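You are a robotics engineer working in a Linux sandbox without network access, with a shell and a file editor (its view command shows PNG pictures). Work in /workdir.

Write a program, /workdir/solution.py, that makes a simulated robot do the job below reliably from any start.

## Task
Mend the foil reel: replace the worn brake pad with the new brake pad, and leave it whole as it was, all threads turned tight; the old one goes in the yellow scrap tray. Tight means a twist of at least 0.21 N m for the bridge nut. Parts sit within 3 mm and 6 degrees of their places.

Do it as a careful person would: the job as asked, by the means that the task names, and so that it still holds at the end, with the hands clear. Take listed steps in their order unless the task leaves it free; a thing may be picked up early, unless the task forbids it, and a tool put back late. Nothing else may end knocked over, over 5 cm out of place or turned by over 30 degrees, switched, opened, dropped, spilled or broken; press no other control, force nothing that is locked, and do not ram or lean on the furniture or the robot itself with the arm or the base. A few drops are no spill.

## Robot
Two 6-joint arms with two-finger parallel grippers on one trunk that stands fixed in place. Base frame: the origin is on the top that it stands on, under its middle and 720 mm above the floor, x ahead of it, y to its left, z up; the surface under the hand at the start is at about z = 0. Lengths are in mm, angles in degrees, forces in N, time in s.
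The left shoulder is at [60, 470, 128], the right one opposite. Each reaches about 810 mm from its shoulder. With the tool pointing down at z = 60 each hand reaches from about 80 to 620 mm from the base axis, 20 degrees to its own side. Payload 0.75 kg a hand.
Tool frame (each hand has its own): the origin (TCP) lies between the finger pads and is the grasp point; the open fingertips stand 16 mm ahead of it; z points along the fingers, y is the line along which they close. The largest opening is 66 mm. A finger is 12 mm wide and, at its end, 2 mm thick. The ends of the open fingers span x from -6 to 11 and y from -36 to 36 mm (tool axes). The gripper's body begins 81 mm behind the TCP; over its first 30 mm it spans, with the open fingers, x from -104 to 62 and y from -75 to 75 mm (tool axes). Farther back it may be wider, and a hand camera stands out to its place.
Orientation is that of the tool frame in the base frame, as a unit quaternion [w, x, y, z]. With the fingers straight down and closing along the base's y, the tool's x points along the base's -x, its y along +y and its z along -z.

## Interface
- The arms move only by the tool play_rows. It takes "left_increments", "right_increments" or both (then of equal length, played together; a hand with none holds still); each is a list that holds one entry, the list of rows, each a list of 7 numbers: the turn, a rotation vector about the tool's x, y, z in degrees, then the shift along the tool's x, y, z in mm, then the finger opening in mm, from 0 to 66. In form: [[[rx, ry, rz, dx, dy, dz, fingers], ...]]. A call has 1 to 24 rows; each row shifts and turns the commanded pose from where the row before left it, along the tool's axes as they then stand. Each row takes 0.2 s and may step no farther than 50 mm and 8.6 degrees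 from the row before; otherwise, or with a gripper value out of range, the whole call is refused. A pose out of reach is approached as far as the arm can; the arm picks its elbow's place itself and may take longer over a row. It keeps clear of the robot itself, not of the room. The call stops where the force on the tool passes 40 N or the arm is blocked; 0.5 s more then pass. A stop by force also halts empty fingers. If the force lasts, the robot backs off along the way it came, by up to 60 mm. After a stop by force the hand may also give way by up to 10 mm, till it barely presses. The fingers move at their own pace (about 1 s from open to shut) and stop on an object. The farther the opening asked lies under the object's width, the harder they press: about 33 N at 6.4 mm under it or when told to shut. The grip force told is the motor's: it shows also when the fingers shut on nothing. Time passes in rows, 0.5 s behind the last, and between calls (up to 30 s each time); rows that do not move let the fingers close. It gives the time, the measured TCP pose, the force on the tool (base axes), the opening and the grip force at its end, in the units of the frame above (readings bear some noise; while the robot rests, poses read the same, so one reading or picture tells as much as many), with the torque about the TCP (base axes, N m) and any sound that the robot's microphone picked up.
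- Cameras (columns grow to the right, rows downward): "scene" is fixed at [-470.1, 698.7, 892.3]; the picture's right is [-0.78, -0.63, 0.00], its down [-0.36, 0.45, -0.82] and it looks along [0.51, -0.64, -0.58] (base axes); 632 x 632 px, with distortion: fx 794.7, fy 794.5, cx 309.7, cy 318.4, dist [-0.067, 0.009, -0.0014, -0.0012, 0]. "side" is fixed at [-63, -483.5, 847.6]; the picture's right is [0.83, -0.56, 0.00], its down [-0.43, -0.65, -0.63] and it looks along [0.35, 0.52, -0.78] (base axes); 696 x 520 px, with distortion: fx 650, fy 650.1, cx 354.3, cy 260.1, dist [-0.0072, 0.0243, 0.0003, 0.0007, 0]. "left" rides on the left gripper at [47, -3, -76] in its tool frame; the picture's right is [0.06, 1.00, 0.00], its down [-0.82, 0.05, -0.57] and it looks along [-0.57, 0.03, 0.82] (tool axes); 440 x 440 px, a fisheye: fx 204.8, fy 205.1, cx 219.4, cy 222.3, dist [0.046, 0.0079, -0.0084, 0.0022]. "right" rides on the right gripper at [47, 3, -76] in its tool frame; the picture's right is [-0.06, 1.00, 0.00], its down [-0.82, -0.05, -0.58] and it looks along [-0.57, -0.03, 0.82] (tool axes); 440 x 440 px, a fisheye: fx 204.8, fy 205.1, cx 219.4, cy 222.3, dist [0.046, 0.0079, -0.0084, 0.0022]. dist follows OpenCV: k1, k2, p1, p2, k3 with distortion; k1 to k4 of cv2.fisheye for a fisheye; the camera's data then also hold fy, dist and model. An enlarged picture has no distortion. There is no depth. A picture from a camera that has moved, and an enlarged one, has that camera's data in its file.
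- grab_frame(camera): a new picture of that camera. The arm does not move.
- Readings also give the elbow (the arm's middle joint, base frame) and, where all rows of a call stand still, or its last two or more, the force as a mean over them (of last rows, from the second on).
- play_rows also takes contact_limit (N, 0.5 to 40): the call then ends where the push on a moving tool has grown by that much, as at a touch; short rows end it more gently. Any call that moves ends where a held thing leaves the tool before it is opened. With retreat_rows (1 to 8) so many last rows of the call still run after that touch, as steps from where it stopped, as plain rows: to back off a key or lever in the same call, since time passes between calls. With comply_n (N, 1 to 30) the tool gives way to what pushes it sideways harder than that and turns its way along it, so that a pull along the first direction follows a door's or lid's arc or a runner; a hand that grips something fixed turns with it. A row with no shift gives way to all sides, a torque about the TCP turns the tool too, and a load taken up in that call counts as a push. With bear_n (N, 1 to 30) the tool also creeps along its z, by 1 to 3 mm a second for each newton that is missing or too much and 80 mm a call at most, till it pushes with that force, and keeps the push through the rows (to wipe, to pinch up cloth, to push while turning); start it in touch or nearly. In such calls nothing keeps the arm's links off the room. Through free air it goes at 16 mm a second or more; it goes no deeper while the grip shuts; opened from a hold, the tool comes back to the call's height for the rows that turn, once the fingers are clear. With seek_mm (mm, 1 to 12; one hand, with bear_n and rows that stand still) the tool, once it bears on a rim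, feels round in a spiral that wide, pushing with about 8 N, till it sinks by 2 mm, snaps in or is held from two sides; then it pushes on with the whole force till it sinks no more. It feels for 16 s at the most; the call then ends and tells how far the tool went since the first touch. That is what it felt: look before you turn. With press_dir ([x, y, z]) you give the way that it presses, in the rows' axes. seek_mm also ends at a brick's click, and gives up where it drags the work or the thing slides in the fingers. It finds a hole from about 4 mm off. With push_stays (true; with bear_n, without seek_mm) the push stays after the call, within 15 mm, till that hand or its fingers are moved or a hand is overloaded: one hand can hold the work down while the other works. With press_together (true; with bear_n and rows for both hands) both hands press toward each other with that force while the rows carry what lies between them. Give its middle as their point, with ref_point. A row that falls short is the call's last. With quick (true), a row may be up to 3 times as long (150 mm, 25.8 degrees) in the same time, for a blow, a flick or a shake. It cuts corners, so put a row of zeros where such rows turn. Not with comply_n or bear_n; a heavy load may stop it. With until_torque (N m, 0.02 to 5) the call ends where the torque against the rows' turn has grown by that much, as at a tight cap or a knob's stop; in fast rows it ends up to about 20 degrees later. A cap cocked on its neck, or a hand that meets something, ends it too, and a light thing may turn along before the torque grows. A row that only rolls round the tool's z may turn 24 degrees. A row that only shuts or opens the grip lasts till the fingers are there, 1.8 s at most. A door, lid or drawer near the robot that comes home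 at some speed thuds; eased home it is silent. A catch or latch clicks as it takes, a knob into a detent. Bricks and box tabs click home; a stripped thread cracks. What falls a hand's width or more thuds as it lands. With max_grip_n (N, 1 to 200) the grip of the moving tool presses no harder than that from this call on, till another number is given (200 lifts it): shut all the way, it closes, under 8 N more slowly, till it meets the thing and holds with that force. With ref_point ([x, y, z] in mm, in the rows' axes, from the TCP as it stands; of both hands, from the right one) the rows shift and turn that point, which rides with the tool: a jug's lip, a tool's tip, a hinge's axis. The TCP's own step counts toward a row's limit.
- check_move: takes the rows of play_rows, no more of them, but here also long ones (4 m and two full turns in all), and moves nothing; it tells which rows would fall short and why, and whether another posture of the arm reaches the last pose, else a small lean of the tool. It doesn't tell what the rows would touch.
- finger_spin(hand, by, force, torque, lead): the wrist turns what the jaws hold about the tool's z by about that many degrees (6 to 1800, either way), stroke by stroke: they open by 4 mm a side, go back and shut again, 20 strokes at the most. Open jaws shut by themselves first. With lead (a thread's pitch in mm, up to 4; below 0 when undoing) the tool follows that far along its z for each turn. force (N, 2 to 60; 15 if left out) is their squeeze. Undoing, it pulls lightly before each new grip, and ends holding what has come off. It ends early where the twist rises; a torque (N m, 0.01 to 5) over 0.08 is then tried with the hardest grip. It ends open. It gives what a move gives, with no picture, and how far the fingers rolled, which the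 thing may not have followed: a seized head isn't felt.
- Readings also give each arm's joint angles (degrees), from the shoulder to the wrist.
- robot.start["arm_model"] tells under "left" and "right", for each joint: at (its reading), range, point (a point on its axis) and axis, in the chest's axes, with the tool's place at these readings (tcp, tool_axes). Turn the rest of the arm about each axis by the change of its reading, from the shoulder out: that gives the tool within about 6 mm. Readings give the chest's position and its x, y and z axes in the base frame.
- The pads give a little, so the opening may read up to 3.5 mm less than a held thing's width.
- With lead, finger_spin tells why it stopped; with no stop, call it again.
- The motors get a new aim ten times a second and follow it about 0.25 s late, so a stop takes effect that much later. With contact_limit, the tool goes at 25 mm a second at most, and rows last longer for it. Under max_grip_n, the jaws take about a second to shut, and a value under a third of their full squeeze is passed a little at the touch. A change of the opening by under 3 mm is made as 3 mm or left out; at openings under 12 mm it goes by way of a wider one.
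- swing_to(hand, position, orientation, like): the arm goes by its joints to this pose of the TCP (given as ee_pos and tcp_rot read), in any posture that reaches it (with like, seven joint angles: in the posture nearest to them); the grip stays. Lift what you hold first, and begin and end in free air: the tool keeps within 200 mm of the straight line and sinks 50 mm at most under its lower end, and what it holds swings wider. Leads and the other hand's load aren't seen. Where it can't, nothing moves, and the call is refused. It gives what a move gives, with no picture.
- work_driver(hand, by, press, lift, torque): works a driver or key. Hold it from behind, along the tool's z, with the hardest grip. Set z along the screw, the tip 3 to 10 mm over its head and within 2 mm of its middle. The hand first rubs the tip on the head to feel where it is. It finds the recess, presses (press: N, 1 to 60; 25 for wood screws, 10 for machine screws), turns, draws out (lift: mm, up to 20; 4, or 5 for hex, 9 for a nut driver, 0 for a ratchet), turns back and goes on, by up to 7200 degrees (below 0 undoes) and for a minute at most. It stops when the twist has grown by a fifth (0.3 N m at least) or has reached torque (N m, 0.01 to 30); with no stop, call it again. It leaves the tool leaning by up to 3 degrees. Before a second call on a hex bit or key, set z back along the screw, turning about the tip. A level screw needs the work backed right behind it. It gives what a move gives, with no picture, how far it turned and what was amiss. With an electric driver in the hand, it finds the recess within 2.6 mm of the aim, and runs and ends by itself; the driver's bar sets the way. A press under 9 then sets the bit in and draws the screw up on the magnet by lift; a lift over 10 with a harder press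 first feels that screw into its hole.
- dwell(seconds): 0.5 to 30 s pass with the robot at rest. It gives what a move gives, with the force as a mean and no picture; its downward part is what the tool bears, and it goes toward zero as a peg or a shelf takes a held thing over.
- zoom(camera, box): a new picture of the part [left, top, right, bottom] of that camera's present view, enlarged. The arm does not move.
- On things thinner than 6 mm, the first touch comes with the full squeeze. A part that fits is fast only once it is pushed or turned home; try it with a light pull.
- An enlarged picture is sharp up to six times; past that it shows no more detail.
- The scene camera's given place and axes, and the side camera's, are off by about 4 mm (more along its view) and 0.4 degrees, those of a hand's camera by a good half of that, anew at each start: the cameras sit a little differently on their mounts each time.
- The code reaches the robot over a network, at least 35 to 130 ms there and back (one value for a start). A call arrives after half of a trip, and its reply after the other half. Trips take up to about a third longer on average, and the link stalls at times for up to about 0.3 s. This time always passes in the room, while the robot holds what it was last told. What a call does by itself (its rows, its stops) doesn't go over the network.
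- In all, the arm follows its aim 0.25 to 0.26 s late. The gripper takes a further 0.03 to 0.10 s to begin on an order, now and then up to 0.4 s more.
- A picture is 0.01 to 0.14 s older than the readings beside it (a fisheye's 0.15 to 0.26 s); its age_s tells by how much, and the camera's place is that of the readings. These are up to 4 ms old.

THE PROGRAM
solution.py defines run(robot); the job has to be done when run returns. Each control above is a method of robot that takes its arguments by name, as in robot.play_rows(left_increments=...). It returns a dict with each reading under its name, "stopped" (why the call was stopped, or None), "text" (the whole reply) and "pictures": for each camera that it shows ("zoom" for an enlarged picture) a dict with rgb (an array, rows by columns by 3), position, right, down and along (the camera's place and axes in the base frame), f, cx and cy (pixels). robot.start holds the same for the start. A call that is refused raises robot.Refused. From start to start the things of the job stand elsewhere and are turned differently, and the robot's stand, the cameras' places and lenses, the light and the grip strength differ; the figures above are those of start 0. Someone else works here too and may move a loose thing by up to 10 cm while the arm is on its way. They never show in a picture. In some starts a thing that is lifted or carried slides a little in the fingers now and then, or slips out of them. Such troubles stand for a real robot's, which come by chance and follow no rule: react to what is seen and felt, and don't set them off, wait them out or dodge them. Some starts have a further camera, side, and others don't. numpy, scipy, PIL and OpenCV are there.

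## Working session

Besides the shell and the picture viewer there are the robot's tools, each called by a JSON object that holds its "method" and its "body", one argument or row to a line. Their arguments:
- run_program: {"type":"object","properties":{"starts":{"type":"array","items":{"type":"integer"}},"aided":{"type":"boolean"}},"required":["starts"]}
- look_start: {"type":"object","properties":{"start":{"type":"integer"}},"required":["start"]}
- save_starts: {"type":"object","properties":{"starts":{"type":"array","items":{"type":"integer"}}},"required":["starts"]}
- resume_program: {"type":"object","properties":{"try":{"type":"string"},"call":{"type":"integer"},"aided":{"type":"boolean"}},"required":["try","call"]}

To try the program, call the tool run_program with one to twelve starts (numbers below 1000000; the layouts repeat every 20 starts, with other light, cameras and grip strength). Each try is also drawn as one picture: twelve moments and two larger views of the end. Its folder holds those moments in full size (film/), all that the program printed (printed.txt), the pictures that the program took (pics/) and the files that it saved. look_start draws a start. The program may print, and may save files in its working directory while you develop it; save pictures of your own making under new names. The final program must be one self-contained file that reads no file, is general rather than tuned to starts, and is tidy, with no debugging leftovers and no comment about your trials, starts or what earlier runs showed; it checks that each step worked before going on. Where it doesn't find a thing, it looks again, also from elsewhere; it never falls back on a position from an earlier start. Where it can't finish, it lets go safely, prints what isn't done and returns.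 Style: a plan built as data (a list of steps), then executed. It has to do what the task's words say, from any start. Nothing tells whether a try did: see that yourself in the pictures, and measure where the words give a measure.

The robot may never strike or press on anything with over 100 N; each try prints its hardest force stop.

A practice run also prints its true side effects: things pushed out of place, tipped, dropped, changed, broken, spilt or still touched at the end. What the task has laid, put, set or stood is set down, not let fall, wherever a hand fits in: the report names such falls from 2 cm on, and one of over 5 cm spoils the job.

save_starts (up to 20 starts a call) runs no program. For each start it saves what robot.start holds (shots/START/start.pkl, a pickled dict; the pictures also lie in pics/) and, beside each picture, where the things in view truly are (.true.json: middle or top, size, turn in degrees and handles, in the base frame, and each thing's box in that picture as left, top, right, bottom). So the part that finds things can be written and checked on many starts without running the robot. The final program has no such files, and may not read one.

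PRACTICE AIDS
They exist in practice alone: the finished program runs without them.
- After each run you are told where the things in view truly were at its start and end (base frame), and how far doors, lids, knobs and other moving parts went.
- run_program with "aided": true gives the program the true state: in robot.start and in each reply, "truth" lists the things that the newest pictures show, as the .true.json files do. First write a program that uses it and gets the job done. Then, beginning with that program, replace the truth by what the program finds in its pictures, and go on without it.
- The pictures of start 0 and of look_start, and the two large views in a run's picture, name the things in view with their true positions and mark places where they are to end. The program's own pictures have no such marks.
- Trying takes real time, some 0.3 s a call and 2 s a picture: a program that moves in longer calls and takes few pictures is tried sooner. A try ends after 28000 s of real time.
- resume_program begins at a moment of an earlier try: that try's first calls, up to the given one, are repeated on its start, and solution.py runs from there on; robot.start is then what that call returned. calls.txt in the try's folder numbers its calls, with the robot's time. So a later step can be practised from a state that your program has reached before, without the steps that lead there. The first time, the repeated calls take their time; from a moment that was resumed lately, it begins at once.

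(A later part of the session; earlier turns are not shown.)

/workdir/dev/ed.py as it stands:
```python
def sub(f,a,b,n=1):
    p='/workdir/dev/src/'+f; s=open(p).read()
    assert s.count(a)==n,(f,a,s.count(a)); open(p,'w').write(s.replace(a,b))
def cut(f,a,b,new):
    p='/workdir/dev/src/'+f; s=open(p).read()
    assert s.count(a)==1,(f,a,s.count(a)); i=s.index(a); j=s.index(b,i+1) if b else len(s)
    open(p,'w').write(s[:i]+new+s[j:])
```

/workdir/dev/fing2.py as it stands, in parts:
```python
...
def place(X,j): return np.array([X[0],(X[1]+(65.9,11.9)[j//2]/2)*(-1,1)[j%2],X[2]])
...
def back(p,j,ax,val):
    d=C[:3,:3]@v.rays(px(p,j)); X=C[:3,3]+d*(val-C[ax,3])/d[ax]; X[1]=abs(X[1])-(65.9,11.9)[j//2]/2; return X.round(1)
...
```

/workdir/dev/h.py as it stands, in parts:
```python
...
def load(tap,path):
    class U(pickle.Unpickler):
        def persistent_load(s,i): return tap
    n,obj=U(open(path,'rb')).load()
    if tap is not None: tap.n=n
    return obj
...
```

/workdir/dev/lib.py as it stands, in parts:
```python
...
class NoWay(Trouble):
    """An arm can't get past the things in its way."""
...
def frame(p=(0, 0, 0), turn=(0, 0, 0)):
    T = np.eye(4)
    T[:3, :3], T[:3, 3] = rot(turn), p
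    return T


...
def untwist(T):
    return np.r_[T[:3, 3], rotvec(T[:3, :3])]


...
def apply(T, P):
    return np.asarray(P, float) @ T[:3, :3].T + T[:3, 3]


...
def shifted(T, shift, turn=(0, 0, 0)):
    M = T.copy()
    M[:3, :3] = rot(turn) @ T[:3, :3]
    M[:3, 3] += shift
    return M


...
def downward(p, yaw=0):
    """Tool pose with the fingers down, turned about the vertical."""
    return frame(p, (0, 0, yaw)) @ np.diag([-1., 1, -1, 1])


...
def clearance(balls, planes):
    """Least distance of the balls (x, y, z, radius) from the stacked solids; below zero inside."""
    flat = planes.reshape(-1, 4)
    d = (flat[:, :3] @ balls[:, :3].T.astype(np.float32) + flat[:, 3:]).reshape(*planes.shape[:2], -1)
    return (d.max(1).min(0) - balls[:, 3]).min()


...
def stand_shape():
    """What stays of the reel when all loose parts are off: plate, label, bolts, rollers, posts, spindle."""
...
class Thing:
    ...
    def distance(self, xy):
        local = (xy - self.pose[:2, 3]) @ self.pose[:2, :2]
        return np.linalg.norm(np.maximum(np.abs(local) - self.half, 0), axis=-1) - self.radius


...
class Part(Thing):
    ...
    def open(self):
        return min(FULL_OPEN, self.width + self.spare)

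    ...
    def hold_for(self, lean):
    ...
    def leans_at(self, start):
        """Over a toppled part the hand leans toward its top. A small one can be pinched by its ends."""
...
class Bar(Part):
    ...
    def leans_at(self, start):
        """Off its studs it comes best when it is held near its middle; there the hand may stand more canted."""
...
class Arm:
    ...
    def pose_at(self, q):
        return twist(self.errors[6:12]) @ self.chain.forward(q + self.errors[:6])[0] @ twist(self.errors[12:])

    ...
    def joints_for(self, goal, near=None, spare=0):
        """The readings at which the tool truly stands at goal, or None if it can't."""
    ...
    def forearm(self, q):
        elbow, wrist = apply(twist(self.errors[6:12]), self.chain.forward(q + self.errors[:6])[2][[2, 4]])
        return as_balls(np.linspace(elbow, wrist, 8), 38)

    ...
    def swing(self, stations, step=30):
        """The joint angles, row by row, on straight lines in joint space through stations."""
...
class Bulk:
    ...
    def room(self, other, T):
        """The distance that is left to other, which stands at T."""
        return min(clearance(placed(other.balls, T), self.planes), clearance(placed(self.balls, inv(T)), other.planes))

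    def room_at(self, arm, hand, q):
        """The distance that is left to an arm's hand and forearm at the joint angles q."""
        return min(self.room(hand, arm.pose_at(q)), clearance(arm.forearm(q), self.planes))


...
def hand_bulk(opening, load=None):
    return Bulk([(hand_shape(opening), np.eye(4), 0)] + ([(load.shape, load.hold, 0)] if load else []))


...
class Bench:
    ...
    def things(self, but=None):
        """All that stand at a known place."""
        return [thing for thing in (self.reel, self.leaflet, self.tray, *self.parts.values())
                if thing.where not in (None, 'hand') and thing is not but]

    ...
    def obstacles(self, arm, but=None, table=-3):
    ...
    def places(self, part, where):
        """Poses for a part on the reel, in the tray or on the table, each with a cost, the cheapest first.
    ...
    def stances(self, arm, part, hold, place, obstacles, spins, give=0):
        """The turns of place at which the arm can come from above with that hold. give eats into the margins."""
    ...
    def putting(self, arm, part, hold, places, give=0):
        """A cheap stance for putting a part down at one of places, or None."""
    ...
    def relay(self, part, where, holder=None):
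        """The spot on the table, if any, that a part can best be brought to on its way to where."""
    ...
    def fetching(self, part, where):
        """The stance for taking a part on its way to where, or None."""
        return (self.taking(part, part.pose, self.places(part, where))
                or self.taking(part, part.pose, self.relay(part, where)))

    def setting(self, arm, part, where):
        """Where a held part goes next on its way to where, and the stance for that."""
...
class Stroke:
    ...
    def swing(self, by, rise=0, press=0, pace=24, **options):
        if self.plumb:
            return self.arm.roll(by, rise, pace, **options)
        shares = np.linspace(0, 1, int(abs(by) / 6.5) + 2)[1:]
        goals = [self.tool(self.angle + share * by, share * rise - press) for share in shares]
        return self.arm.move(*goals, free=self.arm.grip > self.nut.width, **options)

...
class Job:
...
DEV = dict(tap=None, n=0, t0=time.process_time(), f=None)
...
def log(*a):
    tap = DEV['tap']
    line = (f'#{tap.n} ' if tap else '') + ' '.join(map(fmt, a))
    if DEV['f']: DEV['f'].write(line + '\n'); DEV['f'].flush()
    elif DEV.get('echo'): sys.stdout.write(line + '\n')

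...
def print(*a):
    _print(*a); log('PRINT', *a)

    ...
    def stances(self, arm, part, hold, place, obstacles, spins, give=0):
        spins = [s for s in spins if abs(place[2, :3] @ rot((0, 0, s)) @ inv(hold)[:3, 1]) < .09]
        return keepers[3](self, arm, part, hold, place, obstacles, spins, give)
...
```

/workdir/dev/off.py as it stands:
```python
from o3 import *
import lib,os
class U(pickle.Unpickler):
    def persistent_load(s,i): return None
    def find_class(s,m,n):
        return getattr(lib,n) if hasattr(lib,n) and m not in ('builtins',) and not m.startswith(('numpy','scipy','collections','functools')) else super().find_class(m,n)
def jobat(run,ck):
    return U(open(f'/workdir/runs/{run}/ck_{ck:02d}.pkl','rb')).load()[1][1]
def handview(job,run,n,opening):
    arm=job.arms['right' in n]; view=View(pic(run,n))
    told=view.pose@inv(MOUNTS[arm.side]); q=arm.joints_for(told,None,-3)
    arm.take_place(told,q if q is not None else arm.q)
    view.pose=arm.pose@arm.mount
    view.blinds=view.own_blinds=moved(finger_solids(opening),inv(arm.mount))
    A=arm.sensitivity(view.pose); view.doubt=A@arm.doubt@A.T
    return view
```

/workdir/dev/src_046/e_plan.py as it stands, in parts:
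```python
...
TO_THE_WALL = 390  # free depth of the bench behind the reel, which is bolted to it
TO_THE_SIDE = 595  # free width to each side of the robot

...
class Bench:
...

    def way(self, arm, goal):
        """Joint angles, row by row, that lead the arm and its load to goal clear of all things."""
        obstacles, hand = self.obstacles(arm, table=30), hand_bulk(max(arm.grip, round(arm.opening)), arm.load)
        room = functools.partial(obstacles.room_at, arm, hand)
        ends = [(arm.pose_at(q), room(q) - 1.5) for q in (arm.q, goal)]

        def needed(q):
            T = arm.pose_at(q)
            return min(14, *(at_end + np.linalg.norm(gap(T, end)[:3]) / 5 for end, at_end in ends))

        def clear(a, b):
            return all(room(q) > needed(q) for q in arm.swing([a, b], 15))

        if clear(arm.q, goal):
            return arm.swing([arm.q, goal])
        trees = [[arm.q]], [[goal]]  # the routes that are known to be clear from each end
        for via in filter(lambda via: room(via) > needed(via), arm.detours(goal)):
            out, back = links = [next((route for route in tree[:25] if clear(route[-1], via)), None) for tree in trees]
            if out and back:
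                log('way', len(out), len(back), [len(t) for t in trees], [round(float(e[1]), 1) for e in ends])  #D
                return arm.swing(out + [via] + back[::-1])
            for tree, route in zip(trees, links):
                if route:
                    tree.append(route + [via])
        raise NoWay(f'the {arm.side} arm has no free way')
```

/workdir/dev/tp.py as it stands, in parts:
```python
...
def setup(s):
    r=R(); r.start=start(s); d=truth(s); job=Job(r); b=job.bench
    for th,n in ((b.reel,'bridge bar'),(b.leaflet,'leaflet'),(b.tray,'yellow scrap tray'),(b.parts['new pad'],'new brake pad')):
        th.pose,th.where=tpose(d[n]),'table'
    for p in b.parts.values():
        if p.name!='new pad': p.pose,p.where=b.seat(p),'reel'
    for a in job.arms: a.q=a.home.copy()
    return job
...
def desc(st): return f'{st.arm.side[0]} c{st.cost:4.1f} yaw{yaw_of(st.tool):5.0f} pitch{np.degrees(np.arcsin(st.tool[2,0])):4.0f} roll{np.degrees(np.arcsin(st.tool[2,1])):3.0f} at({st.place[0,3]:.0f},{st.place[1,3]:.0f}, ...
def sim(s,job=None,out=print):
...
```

```bash
cd /workdir/dev; cat src/b_see.py
```

```text
# ---------------------------------------------------------------- pictures and edge fitting

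# What a thing has more of than its surroundings, as weights on red, green and blue.
TONES = {'blue': (-.5, -.5, 1), 'unblue': (.5, .5, -1), 'red': (1, -1, 0), 'warm': (1, 0, -1),
         'green': (-.5, 1, -.5), 'yellow': (.5, .5, -1), 'light': (.33, .34, .33),
         'dark': (-.33, -.34, -.33), 'any': (0, 0, 0)}


FIXED_CAMERA, PLACED_CAMERA = spread(4, 4, 7, .4, .4, .4), spread(1.5, 1.5, 1.5, .25, .25, .25)


class View:
    """A picture with its lens and place, balanced so that grey things are grey."""

    def __init__(self, picture):
        self.f = np.array([picture['f'], picture.get('fy', picture['f'])])
        self.c = np.array([picture['cx'], picture['cy']])
        self.model, self.dist = picture.get('model'), picture.get('dist')
        axes = np.array([picture['right'], picture['down'], picture['along']]).T
        self.pose = frame(picture['position'], rotvec(axes))
        rgb = picture['rgb'].astype(np.float32)
        px = rgb[::3, ::3].reshape(-1, 3)
        px = px[(px.min(1) > 60) & (px.max(1) < 240)]
        gain = np.ones(3)
        for tolerance in (.35, .15, .08):
            q = px * gain
            grey = q[np.ptp(q, axis=1) < tolerance * q.mean(1)]
            if len(grey) > 50:
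                gain = gain / np.median(grey / grey.mean(1, keepdims=True), axis=0)
        self.rgb = (rgb * gain).astype(np.float32)
        self.blinds = self.own_blinds = []  # solids, in the camera's axes, that hide things: all, and the hand's own
        self.doubt = FIXED_CAMERA  # covariance of the pose, in the camera's axes

    def project(self, X):
        if self.model == 'fisheye':
            r = np.hypot(X[..., 0], X[..., 1]) + 1e-9
            t, k = np.arctan2(r, X[..., 2]), self.dist
            q = np.minimum(t, 1.5) ** 2
            xy = X[..., :2] * (t * (1 + q * (k[0] + q * (k[1] + q * (k[2] + q * k[3])))) / r)[..., None]
        else:
            xy = X[..., :2] / np.maximum(X[..., 2:], 1e-3)
            if self.model == 'radial':
                k1, k2, p1, p2, k3 = self.dist
                x, y = xy[..., 0], xy[..., 1]
                q = np.minimum(x * x + y * y, 1)
                g = 1 + q * (k1 + q * (k2 + q * k3))
                xy = np.stack([x * g + 2 * p1 * x * y + p2 * (q + 2 * x * x),
                               y * g + p1 * (q + 2 * y * y) + 2 * p2 * x * y], -1)
        return xy * self.f + self.c

    def pixels(self, P):
        return self.project(apply(inv(self.pose), P))

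    def inside(self, uv, margin=3):
        h, w = self.rgb.shape[:2]
        ok = (uv > margin).all(-1) & (uv < np.array([w, h]) - 1 - margin).all(-1)
        if self.model == 'fisheye':
            ok &= np.linalg.norm(uv - self.c, axis=-1) < 1.17 * self.f[0] - margin
        return ok

    def doubt_at(self, place):
        """The covariance that the camera's own gives to a thing seen at place, in the thing's axes."""
        A = carry_over(inv(place) @ self.pose)
        return A @ self.doubt @ A.T

    def open_field(self):
        """For each fourth pixel, whether it is in the picture and shows no blind that stands higher than the plate."""
        h, w = self.rgb.shape[:2]
        field = self.inside(np.stack(np.meshgrid(np.arange(0, w, 4), np.arange(0, h, 4)), -1) + 2).astype(np.uint8)
        if self.blinds:
            slopes = np.tan(np.linspace(-1.25, 1.25, 140))
            rays = unit(np.stack(np.meshgrid(slopes, slopes, [1.]), -1).reshape(-1, 3))
            rays *= np.minimum(500, (self.pose[2, 3] - 14) / np.maximum(-rays @ self.pose[2, :3], .01))[:, None]
            for u, v in self.project(rays[hidden(np.zeros(3), rays, self.blinds, -1)]) // 4:
                cv2.circle(field, (int(u), int(v)), 1, 0, -1)
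        return field.astype(bool)

    def sample(self, uv):
        u = uv.astype(np.float32)
        return cv2.remap(self.rgb, u[..., 0], u[..., 1], cv2.INTER_LINEAR, borderMode=cv2.BORDER_REPLICATE)


class Shape:
    """The edges by which a thing is known, the solids it is made of, and balls that fill its slender parts."""

    def __init__(self):
        self.marks, self.walls, self.solids, self.balls = [], [], [], []

    def add(self, P, along, inward, tone):
        self.marks.append(np.hstack([P] + [np.broadcast_to(v, P.shape) for v in (along, inward, TONES[tone])]))
        return self

    def rim(self, r, z, tone, hole=False, at=(0, 0)):
        P = ring(*at, r, z, int(10 + 2 * r))
        out = unit(P - [*at, z])
        return self.add(P, np.cross([0, 0, 1], out), out if hole else -out, tone)

    def line(self, a, b, inward, tone, step=3):
        a, b = np.array(a, float), np.array(b, float)
        n = max(2, int(np.linalg.norm(b - a) / step))
        return self.add(a + np.outer((np.arange(n) + .5) / n, b - a), unit(b - a), np.array(inward, float), tone)

    def rectangle(self, x0, x1, y, z, tone, step=3, corner=2):
        C = np.array([(x0, -y, z), (x1, -y, z), (x1, y, z), (x0, y, z)], float)
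        for a, b in zip(C, np.roll(C, -1, 0)):
            t = unit(b - a)
            self.line(a + corner * t, b - corner * t, np.cross([0, 0, 1], t), tone, step)
        return self

    def drum(self, r, z0, z1, tone=None, at=(0, 0)):
        self.solids.append(cylinder(*at, r, z0, z1))
        self.balls.append(as_balls(ring(*at, r, z1, int(5 + r / 2))))
        self.balls += [[*at, z, r] for z in np.arange(z1 - r, z0, -max(r, 6))[:-1]]
        if tone:
            self.walls.append((np.array(at), r, z0, z1, tone))
        return self

    def block(self, x, y, z0, z1):
        self.solids.append(box((-x, -y, z0), (x, y, z1)))
        self.balls.append(as_balls(np.vstack(Shape().rectangle(-x, x, y, z1, 'any', 10, -4).marks)[:, :3]))
        return self

    def join(self, other, T):
        self.solids += moved(other.solids, T)
        return self

    def size(self):
        return sum(map(len, self.marks))

    def edges(self, eye):
        """All edge points, with the outlines that the round walls show toward eye."""
        outline = Shape()
        for at, r, z0, z1, tone in self.walls:
            d = eye[:2] - at
            if np.linalg.norm(d) > 1.2 * r:
                for side in (-1, 1):
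                    a = np.arctan2(d[1], d[0]) + side * np.arccos(r / np.linalg.norm(d))
                    n = np.array([np.cos(a), np.sin(a), 0])
                    outline.line(r * n + [*at, z0], r * n + [*at, z1], -n, tone)
        return np.vstack(self.marks + outline.marks)


class Silhouette(Shape):
    """A round part as it shows however it lies: the ends of its bore, and its outline toward the eye."""

    def __init__(self, bore, *drums):
        super().__init__()
        for drum in drums:
            self.drum(*drum)
        self.rim(bore, drums[0][1], 'any', True).rim(bore, drums[-1][2], 'any', True)

    def size(self):
        return sum(10 + 2 * r for _, r, *_ in self.walls)

    def edges(self, eye):
        outline = Shape()
        for _, r, z0, z1, tone in self.walls:
            for z, way in ((z0, -1), (z1, 1)):
                P = ring(0, 0, r, z, int(10 + 2 * r))
                P = P[(np.sum((eye - P)[:, :2] * P[:, :2], 1) > 0) != (way * (eye[2] - z) > 0)]
                out = unit(P * [1, 1, 0])
                along = np.cross([0, 0, 1], out)
                across = unit(np.cross(along, eye - P))
                outline.add(P, along, -across * np.sign(np.sum(across * (out + [0, 0, way]), 1))[:, None], tone)
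        return np.vstack([super().edges(eye), *outline.marks])


def find_edges(view, shape, T, reach):
    """For each visible edge point of shape (at T in the camera's axes), the likeliest steps across it."""
    eye = inv(T)[:3, 3]
    E = shape.edges(eye)
    X = apply(T, E[:, :3])
    uv = view.project(X)
    ok = view.inside(uv) & (X[:, 2] > 5)
    ok[ok] = ~hidden(eye, E[ok, :3], shape.solids)
    ok[ok] = ~hidden(np.zeros(3), X[ok], view.blinds, -1)
    E, X, uv = E[ok], X[ok], uv[ok]
    if len(E) < 6:
        return None
    along = view.project(X + .1 * E[:, 3:6] @ T[:3, :3].T) - uv
    weight, along = np.clip(15 * np.linalg.norm(along, axis=1), .3, 1), unit(along)
    normal = np.c_[-along[:, 1], along[:, 0]]
    inward = view.project(X + .1 * E[:, 6:9] @ T[:3, :3].T) - uv
    normal *= np.sign(np.sum(normal * inward, 1) + 1e-9)[:, None]
    k = np.arange(-reach - 1.5, reach + 1.6, .5)
    at = uv[:, None] + k[None, :, None] * normal[:, None]
    profile = sum(view.sample(at + j * along[:, None]) for j in (-1, 0, 1)) / 3
    change, level = profile[:, 4:] - profile[:, :-4], (profile[:, 4:] + profile[:, :-4]).mean(2) / 2 + 25
    step = np.einsum('nkc,nc->nk', change, E[:, 9:])
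    free = ~E[:, 9:].any(1)
    step[free] = np.linalg.norm(change[free], axis=2) * .58
    step *= view.inside(at[:, 2:-2], 1)
    a, b, c = step[:, :-2], step[:, 1:-1], step[:, 2:]
    contrast = np.maximum(b, 0) / level[:, 1:-1]
    strength = ((b > a) & (b >= c)) * contrast ** 2 / (contrast ** 2 + .12 ** 2)
    offset = k[3:-3] + .25 * (a - c) / np.minimum(a - 2 * b + c, -1e-6)
    best = np.argsort(-strength, axis=1)[:, :5]
    strength = np.take_along_axis(strength, best, 1)
    return E[:, :3], uv, normal, weight, strength, np.take_along_axis(offset, best, 1) * (strength > 0)


WIDE, NEAR, FINE = ((30, 16), (16, 7), (7, 2.5), (3, .9)), ((12, 5), (5, 2), (3, .9)), ((5, 2), (3, .9))


class Fit:
    """The pose that lays a shape's edges best on a picture, from a guess and its covariance. support is the share of
    the edges that show. likeness also asks that they show on every side, and that the blue plate is not within them."""

    def __init__(self, view, shape, guess, doubt, passes=NEAR):
        start = T = inv(view.pose) @ guess
        prior = np.linalg.inv(doubt)
        self.pose, self.knowledge, self.support, self.likeness, self.count = guess, np.zeros((6, 6)), 0., 0., 0
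        for reach, width in passes:
            found = find_edges(view, shape, T, reach)
            if found is None:
                return
            P, uv0, normal, weight, strength, offset = found
            for sigma in np.geomspace(width, max(.6, width / 3), 6):
                X = apply(T, P)
                uv = view.project(X)
                G = np.stack([np.sum((view.project(X + .01 * a) - uv) * normal, 1) * 100 for a in T[:3, :3].T], 1)
                J = np.c_[G, np.radians(np.cross(P, G))]
                miss = offset - np.sum((uv - uv0) * normal, 1)[:, None]
                match = strength * np.exp(-.5 * (miss / sigma) ** 2)
                match /= match.sum(1, keepdims=True) + .15
                w = weight / (3 * sigma ** 2)
                H = (J.T * (match.sum(1) * w)) @ J
                pull = J.T @ ((match * miss).sum(1) * w) - prior @ untwist(inv(start) @ T)
                T = T @ twist(np.linalg.solve(H + prior, pull))
        self.pose, self.knowledge, self.count = view.pose @ T, H, len(P)
        self.support = np.average(match.sum(1), weights=weight)
        sides = np.maximum(0, normal @ ring(0, 0, 1, 0, 12)[:, :2].T) ** 4 * weight[:, None]
        weakest = ((match.sum(1) @ sides + .2) / (sides.sum(0) + .3)).min()
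        within = view.sample(uv[None] + 2.5 * normal)[0]
        self.likeness = (self.support + weakest) / 2 * np.mean(within @ TONES['blue'] < .15 * within.mean(1) + 3)
        self.points, self.matches = P, match.sum(1)  #D


def outline_score(view, thing, places):
    """For each place (x, y, z, yaw), how plainly a thing's outline shows there, and how much of it is in view."""
    field, to_camera = view.open_field(), inv(view.pose)
    score, share = np.zeros(len(places)), np.zeros(len(places))
    alike = [np.flatnonzero(places[:, 3] == yaw) for yaw in np.unique(places[:, 3])]
    for chosen in [batch for group in alike for batch in np.array_split(group, 1 + len(group) // 5000)]:
        lie = frame(turn=(0, 0, places[chosen[0], 3])) @ thing.lie
        eye = apply(inv(lie), view.pose[:3, 3] - places[chosen, :3].mean(0))
        E = thing.outline.edges(eye)
        E = E[~hidden(eye, E[:, :3], thing.outline.solids)] if isinstance(thing.outline, Silhouette) else E
        E = E[np.linspace(0, len(E) - 1, 44).astype(int)]
        P = np.vstack([E[:, :3] + way * thing.step * E[:, 6:9] for way in (.8, -.8)])
        X = (places[chosen, :3] @ to_camera[:3, :3].T)[:, None] + apply(to_camera @ lie, P)
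        uv = view.project(X.astype(np.float32))
        cell = np.clip(uv // 4, 0, np.array(field.shape[::-1]) - 1).astype(int)
        seen = np.logical_and(*np.split(field[cell[..., 1], cell[..., 0]] & (X[..., 2] > 5), 2, 1))
        inner, outer = np.split(view.sample(uv), 2, 1)
        change = np.where(E[:, 9:].any(1), np.einsum('nkc,kc->nk', inner - outer, E[:, 9:]),
                          .58 * np.linalg.norm(inner - outer, axis=2))
        contrast = change / ((inner + outer).mean(2) / 2 + 25)
        score[chosen] = (seen * contrast / np.hypot(contrast, .2)).mean(1)
        share[chosen] = seen.mean(1)
    return score, share


def search(views, thing, spots, tries=6):
    """How well the likeliest pose of a thing at one of spots fits, and that pose."""
    if len(spots) == 0:
        return 0., None
    places = np.vstack([np.c_[spots, np.full(len(spots), yaw)] for yaw in thing.yaws])
    score, share = np.sum([outline_score(view, thing, places) for view in views], 0)
    score, found = score / (share + .4), []
    turn = np.ptp(thing.yaws) / max(1, len(thing.yaws) - 1) / 2 + .01
    for _ in range(tries):
        x, y, z, yaw = places[score.argmax()]
        near = np.hypot(*(places[:, :2] - (x, y)).T) < 2.5 * thing.step
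        score[near & (np.abs(places[:, 3] - yaw) <= 4 * turn)] = -1
        doubt = spread(thing.step, thing.step, .3, .1, .1, turn)
        found.append(fit_lying(views, thing, frame((x, y, z), (0, 0, yaw)), doubt))
    return max(found, key=first)


def fit_lying(views, thing, place, doubt):
    """Fit a thing that lies near a place on the floor; gives how well it fits in its best views, and its pose."""
    guess, A = place @ thing.lie, carry_over(inv(thing.lie))
    fits = [Fit(view, thing.shape, guess, A @ doubt @ A.T + view.doubt_at(guess), WIDE) for view in views]
    merit = np.array([fit.likeness if thing.loose else fit.support for fit in fits])
    merit *= [min(1, fit.count / thing.shape.size() / .5) for fit in fits]
    offsets = np.array([untwist(inv(place) @ fit.pose @ inv(thing.lie)) for fit in fits])
    middle = offsets[merit.argmax()]
    merit[np.linalg.norm(offsets[:, :2] - middle[:2], axis=1) > 15] = 0
    place = place @ twist(np.average(offsets, 0, merit ** 6 + 1e-12) * [1, 1, 0, 0, 0, 1])
    return np.sort(merit)[-thing.witnesses:].mean(), place @ thing.lie
```

```bash
cd /workdir/dev; sed -n 250,300p ../runs/046_start406/log.txt; cat > o13.py <<'E'
from off import *
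DEV['echo']=1
job=jobat('046_start406',16); b=job.bench; arm=job.arms[0]
for t in b.things(): print(t.name,t.where,untwist(t.pose).round())
sp=b.parts['spring']; sp.pose=frame((133.1,290.9,0)); sp.where='table'
for p in np.linspace((153,291,105),arm.pose_at(arm.home)[:3,3],16):
    q=arm.joints_for(downward(p,0),None,1)
    if q is not None:
        print(p,q,b.obstacles(arm).room_at(arm,hand_bulk(35),q))
        if b.obstacles(arm).room_at(arm,hand_bulk(35),q)>8: break
arm.q=q; arm.grip=35; arm.opening=35
st=b.fetching(sp,'reel'); print(st.hover,st.lift)
ob=b.obstacles(arm,table=30); hand=hand_bulk(35)
for q in arm.swing([arm.q,st.hover],15):
    print(q.round(),arm.pose_at(q)[:3,3].round(),ob.room(hand,arm.pose_at(q)),clearance(arm.forearm(q),ob.planes),arm.forearm(q)[[0,-1],:3].round())
E
python o13.py
```

```text
#429 enter 6.50 0 [-0.1 0.7 -5.4 -0.6 -0.2 -0.1] [1.7, -4.4, 2.1] 
#430 sink 99.00 3 [-0.3 0.5 1.5 -0.7 -0.3 -0.1] [1.7, -1.1, 2.8]
#431 sink 82.00 3 [-0.1 0.6 1.7 -0.6 -0.5 -0.2] [0.4, -0.8, 1.9]
#434 learn left [-0.1 0.2 -0.0 0.0 -0.1 0.0] sup 0.66 n 460
#434 tip flange [-0.6 0.3 0.4 -1.1 0.7 -0.0]  sup 0.81 n 107
#434 ===== 16 ('bring', 'spring', 'reel') t 700.70 668.90 cpu 51.14
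#434 take spring left 5.88 0 0.00 0.41 [48.4 -19.0 137.5 0.9 61.5 48.9]
#435 way 1 1 [1, 1] [33.2, 41.9]
#437 sight spring [-0.6 0.4 -0.4 0.1 0.0 0.0] [218.3 300.2 -1.7 0.1 -0.4 0.0]  sup 0.74 n 64
#439 sight spring [0.9 1.8 1.7 -0.1 0.4 0.0] [219.2 302.0 0.0 0.0 -0.0 0.0]  sup 0.03 n 64
#439 PRINT bring spring reel: the spring is not where it was
#444 search spring 4 0.70 [133.2 292.6 0.0 0.0 0.0 -0.2] 
#446 search spring 1 0.70 [133.1 290.9 0.0 0.0 0.0 -0.0] 
#446 take spring left 5.95 -10 -10.01 0.00 [70.0 -26.6 143.5 1.1 63.5 60.3]
#446 PRINT bring spring reel: the left arm has no free way
#446 take spring left 5.94 -30 -30.01 0.00 [70.1 -26.5 143.4 1.1 63.5 40.4]
#446 PRINT bring spring reel: the left arm has no free way
#446 take spring left 5.93 -50 -50.01 0.00 [70.3 -26.4 143.3 1.1 63.5 20.6]
#446 PRINT bring spring reel: the left arm has no free way
#446 take spring left 5.99 60 59.99 0.00 [70.1 -27.0 143.7 1.1 63.6 130.4]
#446 PRINT bring spring reel: the left arm has no free way
#446 take spring left 5.93 -70 -70.01 0.00 [70.5 -26.4 143.3 1.1 63.5 0.8]
#446 PRINT bring spring reel: the left arm has no free way
#446 take spring left 5.93 -90 -90.01 0.00 [70.6 -26.4 143.4 1.0 63.5 -19.0]
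#446 PRINT bring spring reel: the left arm has no free way
#446 take spring left 5.94 -110 -110.01 0.00 [70.8 -26.5 143.4 1.0 63.5 -38.9]
#446 PRINT bring spring reel: the left arm has no free way
#446 PRINT Not done: bring spring reel; bring bridge bar reel; bring left nut reel; tighten left nut; bring right nut reel; tighten right nut; rest
#446 way 1 1 [1, 66] [11.2, 48.3]
reel table [245.  -2.   0.   0.   0.   0.]
PRINT reel table [245.0 -2.0 0.0 0.0 0.0 0.0]
leaflet table [434.  74.   0.   0.   0.  10.]
PRINT leaflet table [434.0 74.0 0.0 0.0 0.0 10.0]
scrap tray table [ 137. -228.    0.    0.    0.  -19.]
PRINT scrap tray table [137.0 -228.0 0.0 0.0 0.0 -19.0]
worn pad tray [ 136. -227.    5.    0.   -0.  -19.]
PRINT worn pad tray [136.0 -227.0 5.0 0.0 -0.0 -19.0]
new pad reel [245.  -2.  18.   0.   0.   0.]
PRINT new pad reel [245.0 -2.0 18.0 0.0 0.0 0.0]
bridge bar table [ 363. -280.   -1.   -0.    0.  -60.]
PRINT bridge bar table [363.0 -280.0 -1.0 -0.0 0.0 -60.0]
left nut table [ 139.  221.   -0.    1.    0. -110.]
PRINT left nut table [139.0 221.0 -0.0 1.0 0.0 -110.0]
right nut table [ 298. -200.   -0.   -0.    0.    0.]
PRINT right nut table [298.0 -200.0 -0.0 -0.0 0.0 0.0]
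hub reel [245.  -2.  27.   0.   0.   0.]
PRINT hub reel [245.0 -2.0 27.0 0.0 0.0 0.0]
foil roll reel [245.  -2.  32.   0.   0.   0.]
PRINT foil roll reel [245.0 -2.0 32.0 0.0 0.0 0.0]
flange reel [245.  -2.  82.   0.   0.   0.]
PRINT flange reel [245.0 -2.0 82.0 0.0 0.0 0.0]
spring table [219. 300.  -1.   0.  -0.  -0.]
PRINT spring table [219.0 300.0 -1.0 0.0 -0.0 -0.0]
[153. 291. 105.] [ 65.03 -26.73 140.39   1.06  66.72  65.36] 16.47418212890625
PRINT [153.0 291.0 105.0] [65.0 -26.7 140.4 1.1 66.7 65.4] 16.47
[ 70.19 -26.65 143.53   0.99  63.54  60.58] 70.0
PRINT [70.2 -26.7 143.5 1.0 63.5 60.6] 70.00
[ 65. -27. 140.   1.  67.  65.] [153. 291. 105.] 32.792083740234375 16.47418212890625 [[ 37. 541. 425.]
 [152. 291. 305.]]
PRINT [65.0 -27.0 140.0 1.0 67.0 65.0] [153.0 291.0 105.0] 32.79 16.47 [37.0 541.0 425.0 152.0 291.0 305.0]
[ 68. -27. 142.   1.  65.  63.] [144. 290.  97.] 28.43865966796875 15.14544677734375 [[ 41. 542. 425.]
 [143. 291. 297.]]
PRINT [68.0 -27.0 142.0 1.0 65.0 63.0] [144.0 290.0 97.0] 28.44 15.15 [41.0 542.0 425.0 143.0 291.0 297.0]
[ 70. -27. 144.   1.  64.  61.] [135. 291.  90.] 23.95947265625 13.98016357421875 [[ 44. 543. 425.]
 [134. 291. 290.]]
PRINT [70.0 -27.0 144.0 1.0 64.0 61.0] [135.0 291.0 90.0] 23.96 13.98 [44.0 543.0 425.0 134.0 291.0 290.0]
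```

```bash
cd /workdir/dev; cat tp.py; grep -n "bridge bar" ../runs/046_start402/log.txt | tail -20; tail -5 ../runs/046_start402/checkpoints.txt; grep -h "is not where it was" ../runs/04[1-6]_*/log.txt | awk '{$1="";print}' | sort | uniq -c
```

```text
# offline planner test on the true layouts
from lf import *
import lib,time
class R: Refused=KeyError
def setup(s):
    r=R(); r.start=start(s); d=truth(s); job=Job(r); b=job.bench
    for th,n in ((b.reel,'bridge bar'),(b.leaflet,'leaflet'),(b.tray,'yellow scrap tray'),(b.parts['new pad'],'new brake pad')):
        th.pose,th.where=tpose(d[n]),'table'
    for p in b.parts.values():
        if p.name!='new pad': p.pose,p.where=b.seat(p),'reel'
    for a in job.arms: a.q=a.home.copy()
    return job
def go(job,arm,q):
    n=0
    for o in job.arms:
        if o is not arm and o.away: n+=len(job.bench.way(o,o.home)); o.q=o.home.copy()
    n+=len(job.bench.way(arm,q)); arm.q=q.copy(); return n
def desc(st): return f'{st.arm.side[0]} c{st.cost:4.1f} yaw{yaw_of(st.tool):5.0f} pitch{np.degrees(np.arcsin(st.tool[2,0])):4.0f} roll{np.degrees(np.arcsin(st.tool[2,1])):3.0f} at({st.place[0,3]:.0f},{st.place[1,3]:.0f},{yaw_of(st.place):.0f})'
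def sim(s,job=None,out=print):
    job=job or setup(s); b=job.bench; T0=time.process_time()
    for step in PLAN[1:-1]:
        step=('bring',step[1],'table') if step[0]=='take_off' else step
        t=time.process_time(); part=b.parts[step[1]]; msg=f'{s:2d} {" ".join(step):26s}'
        try:
            if step[0]=='tighten' or (isinstance(part,Nut) and part.where=='reel' and step[2]!='reel'):
                sw=b.sweep(part); st=sw[-1 if step[0]=='tighten' else 0]; n=go(job,st.arm,st.hover); msg+=f' sweep {10*len(sw)-10} {desc(st)} r{n}'
                if step[0]=='tighten': part.seat[2,3]=NUT_HOME; part.pose=b.seat(part); out(msg+f' {time.process_time()-t:.1f}s'); continue
                part.seat[2,3]=NUT_LOOSE; st=sw[-1]; arm=st.arm; arm.q=st.hover; arm.load,part.where,part.hold=part,'hand',inv(st.tool)@st.place
            goal=step[2]
            while part.where!=goal:
                if part.where!='hand':
                    st=b.fetching(part,goal)
                    arm=st.arm; arm.grip=arm.opening=part.open; n=go(job,arm,st.hover); msg+=f' take {desc(st)} r{n}'
                    arm.load,part.where,part.hold=part,'hand',inv(st.tool)@part.pose
                    if isinstance(part,Bar): lean=min(part.leans_at(part.pose),key=lambda l:np.abs(part.hold_for(l)-part.hold).max()); part.hold=part.hold_for(lean._replace(cant=0)); msg+=f' {tuple(lean)}'
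                arm.grip,arm.opening=part.width-9,part.width; where=goal
                where,st=b.setting(arm,part,goal); msg+=' RELAY'*(where!=goal)
                n=go(job,arm,st.hover); msg+=f' | put {desc(st)} r{n}'+(f' cant{untwist(st.place)[4]:.0f} q0 {st.hover[0]:.1f}' if isinstance(part,Bar) else '')
                arm.load,part.pose,part.where=None,st.place,where; arm.grip=arm.opening=part.open
        except Trouble as e:
            out(msg+' FAIL '+str(e)); return False
        out(msg+f' {time.process_time()-t:.1f}s')
    out(f'{s} total {time.process_time()-T0:.0f}s'); return True
if __name__=='__main__':
    for s in map(int,sys.argv[1:]): sim(s)
117:#244 load bridge bar [0.0 -0.5 -1.2 -0.2 -0.3 -0.3] [133.9 3.2 114.7 -0.3 5.1 -0.4]  sup 0.74 n 154
119:#246 load bridge bar [0.1 0.0 0.2 0.3 -0.4 0.0] [134.2 3.4 119.4 0.1 4.5 -0.4]  sup 0.75 n 154
121:#248 load bridge bar [-0.0 -0.0 -0.3 -0.9 -0.4 0.3] [134.2 3.2 122.6 -0.7 4.3 -0.4]  sup 0.77 n 154
123:#250 load bridge bar [-0.0 -0.4 -0.1 -1.6 -0.4 0.5] [134.7 2.5 127.6 -2.3 3.7 -0.1]  sup 0.78 n 154
125:#252 load bridge bar [0.0 0.0 -0.0 -0.1 -0.4 -0.0] [134.6 3.0 131.5 -2.2 3.1 0.2]  sup 0.78 n 154
127:#254 load bridge bar [0.0 -0.1 -0.2 -0.7 -0.3 0.2] [134.8 3.4 150.6 -2.9 3.2 0.1]  sup 0.80 n 155
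129:#255 load bridge bar [0.1 -0.0 0.0 -0.0 -0.3 0.0] [134.8 3.4 150.8 -2.9 2.8 0.1]  sup 0.81 n 155
130:#255 put bridge bar table right 0.78 0 [240.0 -20.0 0.0 0.0 0.0 0.0] -90.56 [58.4 8.3 118.3 54.3 26.6 103.9]
132:#257 load bridge bar [0.0 -0.0 -0.2 -0.1 -0.2 -0.0] [240.9 -21.2 70.1 -3.5 -0.2 -0.2]  sup 0.78 n 154
134:#265 sight bridge bar [0.5 1.9 -1.8 -0.3 -0.3 -0.7] [240.5 -18.1 -1.8 -0.3 -0.3 -0.7]  sup 0.82 n 163
305:#530 ===== 17 ('bring', 'bridge bar', 'reel') t 990.20 877.60 cpu 63.04
306:#530 take bridge bar right 37.86 0 -90.69 41.72 [57.7 4.7 123.9 57.5 23.6 98.0]
307:#534 sight bridge bar [0.9 1.9 0.8 0.2 0.5 -0.1] [241.4 -16.2 -1.0 -0.1 0.1 -0.8]  sup 0.78 n 163
308:#536 sight bridge bar [1.0 3.2 1.7 -0.0 -0.1 1.4] [242.4 -13.0 0.7 -0.2 0.0 0.7]  sup 0.27 n 163
309:#536 PRINT bring bridge bar reel: the bridge bar is not where it was
310:#541 search bridge bar 4 0.83 [271.5 66.1 0.0 0.0 0.0 0.5] 
311:#544 search bridge bar 1 0.79 [272.4 66.4 0.0 0.0 0.0 0.7] 
312:#544 PRINT bring bridge bar reel: there is no way to bring the bridge bar to the reel
313:#544 PRINT bring bridge bar reel: there is no way to bring the bridge bar to the reel
314:#544 PRINT Not done: bring bridge bar reel; bring left nut reel; tighten left nut; bring right nut reel; tighten right nut; rest
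13 call 415
14 call 446
15 call 479
16 call 506
17 call 530
      1  PRINT bring bridge bar reel: the bridge bar is not where it was
      1  PRINT bring flange reel: the flange is not where it was
      1  PRINT bring foil roll reel: the foil roll is not where it was
      1  PRINT bring hub reel: the hub is not where it was
      1  PRINT bring new pad reel: the new pad is not where it was
      2  PRINT bring spring reel: the spring is not where it was
      1  PRINT bring spring table: the spring is not where it was
```

```bash
cd /workdir/dev; cat > o14.py <<'E'
from off import *
from tp import desc
import time
job=jobat('046_start402',17); b=job.bench
for t in b.things(): print(t.name,t.where,untwist(t.pose).round())
bar=b.parts['bridge bar']; bar.pose=frame((272.4,66.4,0),(0,0,.7))
print('leaflet distance',[b.leaflet.distance(apply(bar.pose,(x,y,0))[:2]).round() for x in (-15,15) for y in (-95,0,95)])
obs=[b.obstacles(a,bar) for a in job.arms]
for lean in bar.leans_at(bar.pose):
    for arm,ob in zip(job.arms,obs):
        st=list(b.stances(arm,bar,bar.hold_for(lean),bar.pose,ob,bar.spins))
        if st: print(tuple(lean),desc(st[0]), b.putting(arm,bar,bar.hold_for(lean),b.places(bar,'reel')) is not None)
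t=time.time(); print(b.relay(bar,'reel'),time.time()-t)
E
python o14.py
```

```text
reel table [135.   3.   0.   0.   0.  -0.]
leaflet table [405. -54.   0.   0.   0.  -0.]
scrap tray table [ 125. -195.    0.    0.    0.  -72.]
worn pad tray [ 125. -196.    4.    0.   -0.  -72.]
new pad reel [135.   3.  18.   0.   0.  -0.]
bridge bar table [241. -18.  -2.  -0.  -0.  -1.]
left nut table [277. 243.   5.  -0.   0. -10.]
right nut table [ 239. -320.    3.    0.    0.    0.]
hub reel [135.   3.  27.   0.   0.  -0.]
foil roll reel [135.   3.  32.   0.   0.  -0.]
flange reel [135.   3.  82.   0.   0.  -0.]
spring reel [135.   3.  96.   0.   0.  -0.]
leaflet distance [np.float64(51.0), np.float64(52.0), np.float64(55.0), np.float64(21.0), np.float64(22.0), np.float64(25.0)]
[] 0.7597334384918213
```

```bash
cd /workdir/dev; python - <<'E'
from ed import *
cut('e_plan.py','    def way(self, arm, goal):','        obstacles, hand = self.obstacles(arm, table=30)','''    def way(self, arm, goal):
        """Joint angles, row by row, that lead the arm and its load to goal clear of all things."""
        for margin in (14, 8, 4):
            stations = self.route(arm, goal, margin)
            if stations:
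                return arm.swing(stations)
        raise NoWay(f'the {arm.side} arm has no free way')

    def route(self, arm, goal, margin):
        """Stations on the way to goal, if any are found, that keep this margin but near the two ends."""
''')
sub('e_plan.py','return min(14, *(at_end','return min(margin, *(at_end')
sub('e_plan.py','            return arm.swing([arm.q, goal])\n','            return [arm.q, goal]\n')
sub('e_plan.py','return arm.swing(out + [via] + back[::-1])','return out + [via] + back[::-1]')
sub('e_plan.py',"""                    tree.append(route + [via])
        raise NoWay(f'the {arm.side} arm has no free way')""","""                    tree.append(route + [via])
        return None""")
sub('e_plan.py',"log('way', len(out)","log('way', margin, len(out)")
sub('e_plan.py',"TO_THE_SIDE = 595","TO_THE_SIDE = 603")
E
sed -n '/def way/,$p' src/e_plan.py; cat ed.py; python build.py lib
cat > mc.py <<'E'
# random displacements of resting parts: is there a stance and a way?
from tp import *
import copy,pickle
def outline(p,T):
    L=np.linspace(-p.half,p.half,9); return apply(T,np.c_[L,0*L[:,0]])[:,:2]
def free(job,p,T,c):
    b=job.bench; P=outline(p,T)
    d=min(t.distance(P).min() for t in b.things(p) if t.where!='reel')-p.radius
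    d=min(d,np.linalg.norm(P,axis=1).min()-62-p.radius,*[np.linalg.norm(P-a.chain.shoulder[:2],axis=1).min()-115-p.radius for a in job.arms])
    return d if d>c else None
def states(s):
    job=setup(s); b=job.bench; out=[]; f=b.fetching
    def spy(part,goal):
        if part.where=='table':
            del b.fetching; r=job.robot; job.robot=None
            for a in job.arms: a.robot=None; a.reply=None
            out.append((part.name,pickle.dumps(job))); b.fetching=spy
        return f(part,goal)
    b.fetching=spy; sim(s,job,lambda m:'FAIL' in m and print(m)); return out
if __name__=='__main__':
    for s in map(int,sys.argv[1:]):
        pickle.dump(states(s),open(f'/tmp/st_{s}.pkl','wb'))
E
(timeout 280 python mc.py 0 1 2 3 4 5 6 7 8 9 & timeout 280 python mc.py 10 11 12 13 14 15 16 17 18 19; wait); ls /tmp/st_*
```

```text
    def way(self, arm, goal):
        """Joint angles, row by row, that lead the arm and its load to goal clear of all things."""
        for margin in (14, 8, 4):
            stations = self.route(arm, goal, margin)
            if stations:
                return arm.swing(stations)
        raise NoWay(f'the {arm.side} arm has no free way')

    def route(self, arm, goal, margin):
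        """Stations on the way to goal, if any are found, that keep this margin but near the two ends."""
        obstacles, hand = self.obstacles(arm, table=30), hand_bulk(max(arm.grip, round(arm.opening)), arm.load)
        room = functools.partial(obstacles.room_at, arm, hand)
        ends = [(arm.pose_at(q), room(q) - 1.5) for q in (arm.q, goal)]

        def needed(q):
            T = arm.pose_at(q)
            return min(margin, *(at_end + np.linalg.norm(gap(T, end)[:3]) / 5 for end, at_end in ends))

        def clear(a, b):
            return all(room(q) > needed(q) for q in arm.swing([a, b], 15))

        if clear(arm.q, goal):
            return [arm.q, goal]
        trees = [[arm.q]], [[goal]]  # the routes that are known to be clear from each end
        for via in filter(lambda via: room(via) > needed(via), arm.detours(goal)):
            out, back = links = [next((route for route in tree[:25] if clear(route[-1], via)), None) for tree in trees]
            if out and back:
                log('way', margin, len(out), len(back), [len(t) for t in trees], [round(float(e[1]), 1) for e in ends])  #D
                return out + [via] + back[::-1]
            for tree, route in zip(trees, links):
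                if route:
                    tree.append(route + [via])
        return None
def sub(f,a,b,n=1):
    p='/workdir/dev/src/'+f; s=open(p).read()
    assert s.count(a)==n,(f,a,s.count(a)); open(p,'w').write(s.replace(a,b))
def cut(f,a,b,new):
    p='/workdir/dev/src/'+f; s=open(p).read()
    assert s.count(a)==1,(f,a,s.count(a)); i=s.index(a); j=s.index(b,i+1) if b else len(s)
    open(p,'w').write(s[:i]+new+s[j:])
/tmp/st_0.pkl
/tmp/st_1.pkl
/tmp/st_10.pkl
/tmp/st_11.pkl
/tmp/st_12.pkl
/tmp/st_13.pkl
/tmp/st_14.pkl
/tmp/st_15.pkl
/tmp/st_16.pkl
/tmp/st_17.pkl
/tmp/st_18.pkl
/tmp/st_19.pkl
/tmp/st_2.pkl
/tmp/st_3.pkl
/tmp/st_4.pkl
/tmp/st_5.pkl
/tmp/st_6.pkl
/tmp/st_7.pkl
/tmp/st_8.pkl
/tmp/st_9.pkl
```

```bash
cd /workdir/dev; cat > mc2.py <<'E'
from mc import *
def cases(s,n):
    rng=np.random.default_rng(s)
    for name,blob in pickle.load(open(f'/tmp/st_{s}.pkl','rb')):
        job=pickle.loads(blob); p=job.bench.parts[name]; k=0
        for _ in range(200):
            a=rng.uniform(0,2*np.pi); r=rng.uniform(50,100); T=shifted(p.pose,(r*np.cos(a),r*np.sin(a),0))
            d=free(job,p,T,15)
            if d and T[0,3]>20:
                yield name,blob,T,d; k+=1
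                if k==n: break
def trial(name,blob,T):
    job=pickle.loads(blob); b=job.bench; p=b.parts[name]; p.pose=T
    b.stand=lib.stand_shape()
    st=b.fetching(p,'reel')
    if not st: return 'nostance',None
    st.arm.grip=st.arm.opening=p.open
    try:
        go(job,st.arm,st.hover)
        st.arm.load,p.where,p.hold=p,'hand',inv(st.tool)@st.place@frame(turn=(0,0,-st.spin))
        st.arm.grip,st.arm.opening=p.width-9,p.width
        w,s2=b.setting(st.arm,p,'reel'); go(job,st.arm,s2.hover)
    except Trouble as e: return str(e),st
    return 'ok' if w=='reel' else 'relay',st
if __name__=='__main__':
    n=int(sys.argv[1]); only=sys.argv[2]
    for s in map(int,sys.argv[3:]):
        for name,blob,T,d in cases(s,n):
            if only!='all' and only not in name: continue
            t=time.process_time(); r,st=trial(name,blob,T)
            print(s,name.replace(' ','_'),r.replace(' ','_'),untwist(T)[[0,1,5]].round(),round(d),desc(st) if st else '',f'{time.process_time()-t:.1f}s',flush=True)
E
(timeout 500 python mc2.py 4 all 0 1 2 3 4 5 6 7 8 9 > /tmp/a.txt & timeout 500 python mc2.py 4 all 10 11 12 13 14 15 16 17 18 19 > /tmp/b.txt; wait); cat /tmp/a.txt /tmp/b.txt | awk '{print $2,$3}' | sort | uniq -c; cat /tmp/a.txt /tmp/b.txt | grep -v " ok \| relay "
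```

```text
Traceback (most recent call last):
  File "/workdir/dev/mc2.py", line 31, in <module>
    print(s,name.replace(' ','_'),r.replace(' ','_'),untwist(T)[[0,1,5]].round(),round(d),desc(st) if st else '',f'{time.process_time()-t:.1f}s',flush=True)
    ~~~~~^^^^^^^^^^^^^^^^^^^^^^^^^^^^^^^^^^^^^^^^^^^^^^^^^^^^^^^^^^^^^^^^^^^^^^^^^^^^^^^^^^^^^^^^^^^^^^^^^^^^^^^^^^^^^^^^^^^^^^^^^^^^^^^^^^^^^^^^^^^^^^^^^^^
TypeError: print() got an unexpected keyword argument 'flush'
Traceback (most recent call last):
  File "/workdir/dev/mc2.py", line 31, in <module>
    print(s,name.replace(' ','_'),r.replace(' ','_'),untwist(T)[[0,1,5]].round(),round(d),desc(st) if st else '',f'{time.process_time()-t:.1f}s',flush=True)
    ~~~~~^^^^^^^^^^^^^^^^^^^^^^^^^^^^^^^^^^^^^^^^^^^^^^^^^^^^^^^^^^^^^^^^^^^^^^^^^^^^^^^^^^^^^^^^^^^^^^^^^^^^^^^^^^^^^^^^^^^^^^^^^^^^^^^^^^^^^^^^^^^^^^^^^^^
TypeError: print() got an unexpected keyword argument 'flush'
```

```bash
cd /workdir/dev; sed -i 's/^from mc import \*/from mc import *\nfrom builtins import print/' mc2.py
(timeout 500 python mc2.py 4 all 0 1 2 3 4 5 6 7 8 9 > /tmp/a.txt & timeout 500 python mc2.py 4 all 10 11 12 13 14 15 16 17 18 19 > /tmp/b.txt; wait); cat /tmp/a.txt /tmp/b.txt | awk '{print $2,$3}' | sort | uniq -c; cat /tmp/a.txt /tmp/b.txt | grep -v " ok \| relay "
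```

```text
      4 bridge_bar nostance
     72 bridge_bar ok
      4 bridge_bar relay
     80 flange ok
     77 foil_roll ok
     80 hub ok
     80 left_nut ok
      1 new_pad nostance
     79 new_pad ok
     80 right_nut ok
     80 spring ok
1 bridge_bar nostance [427. 288.  60.] 26  1.9s
2 bridge_bar nostance [268.  68.   0.] 18  0.9s
2 bridge_bar nostance [267. -41.   0.] 19  0.9s
7 bridge_bar nostance [418. 241. -90.] 22  0.8s
15 new_pad nostance [ 26. 131.  63.] 29  1.0s
```

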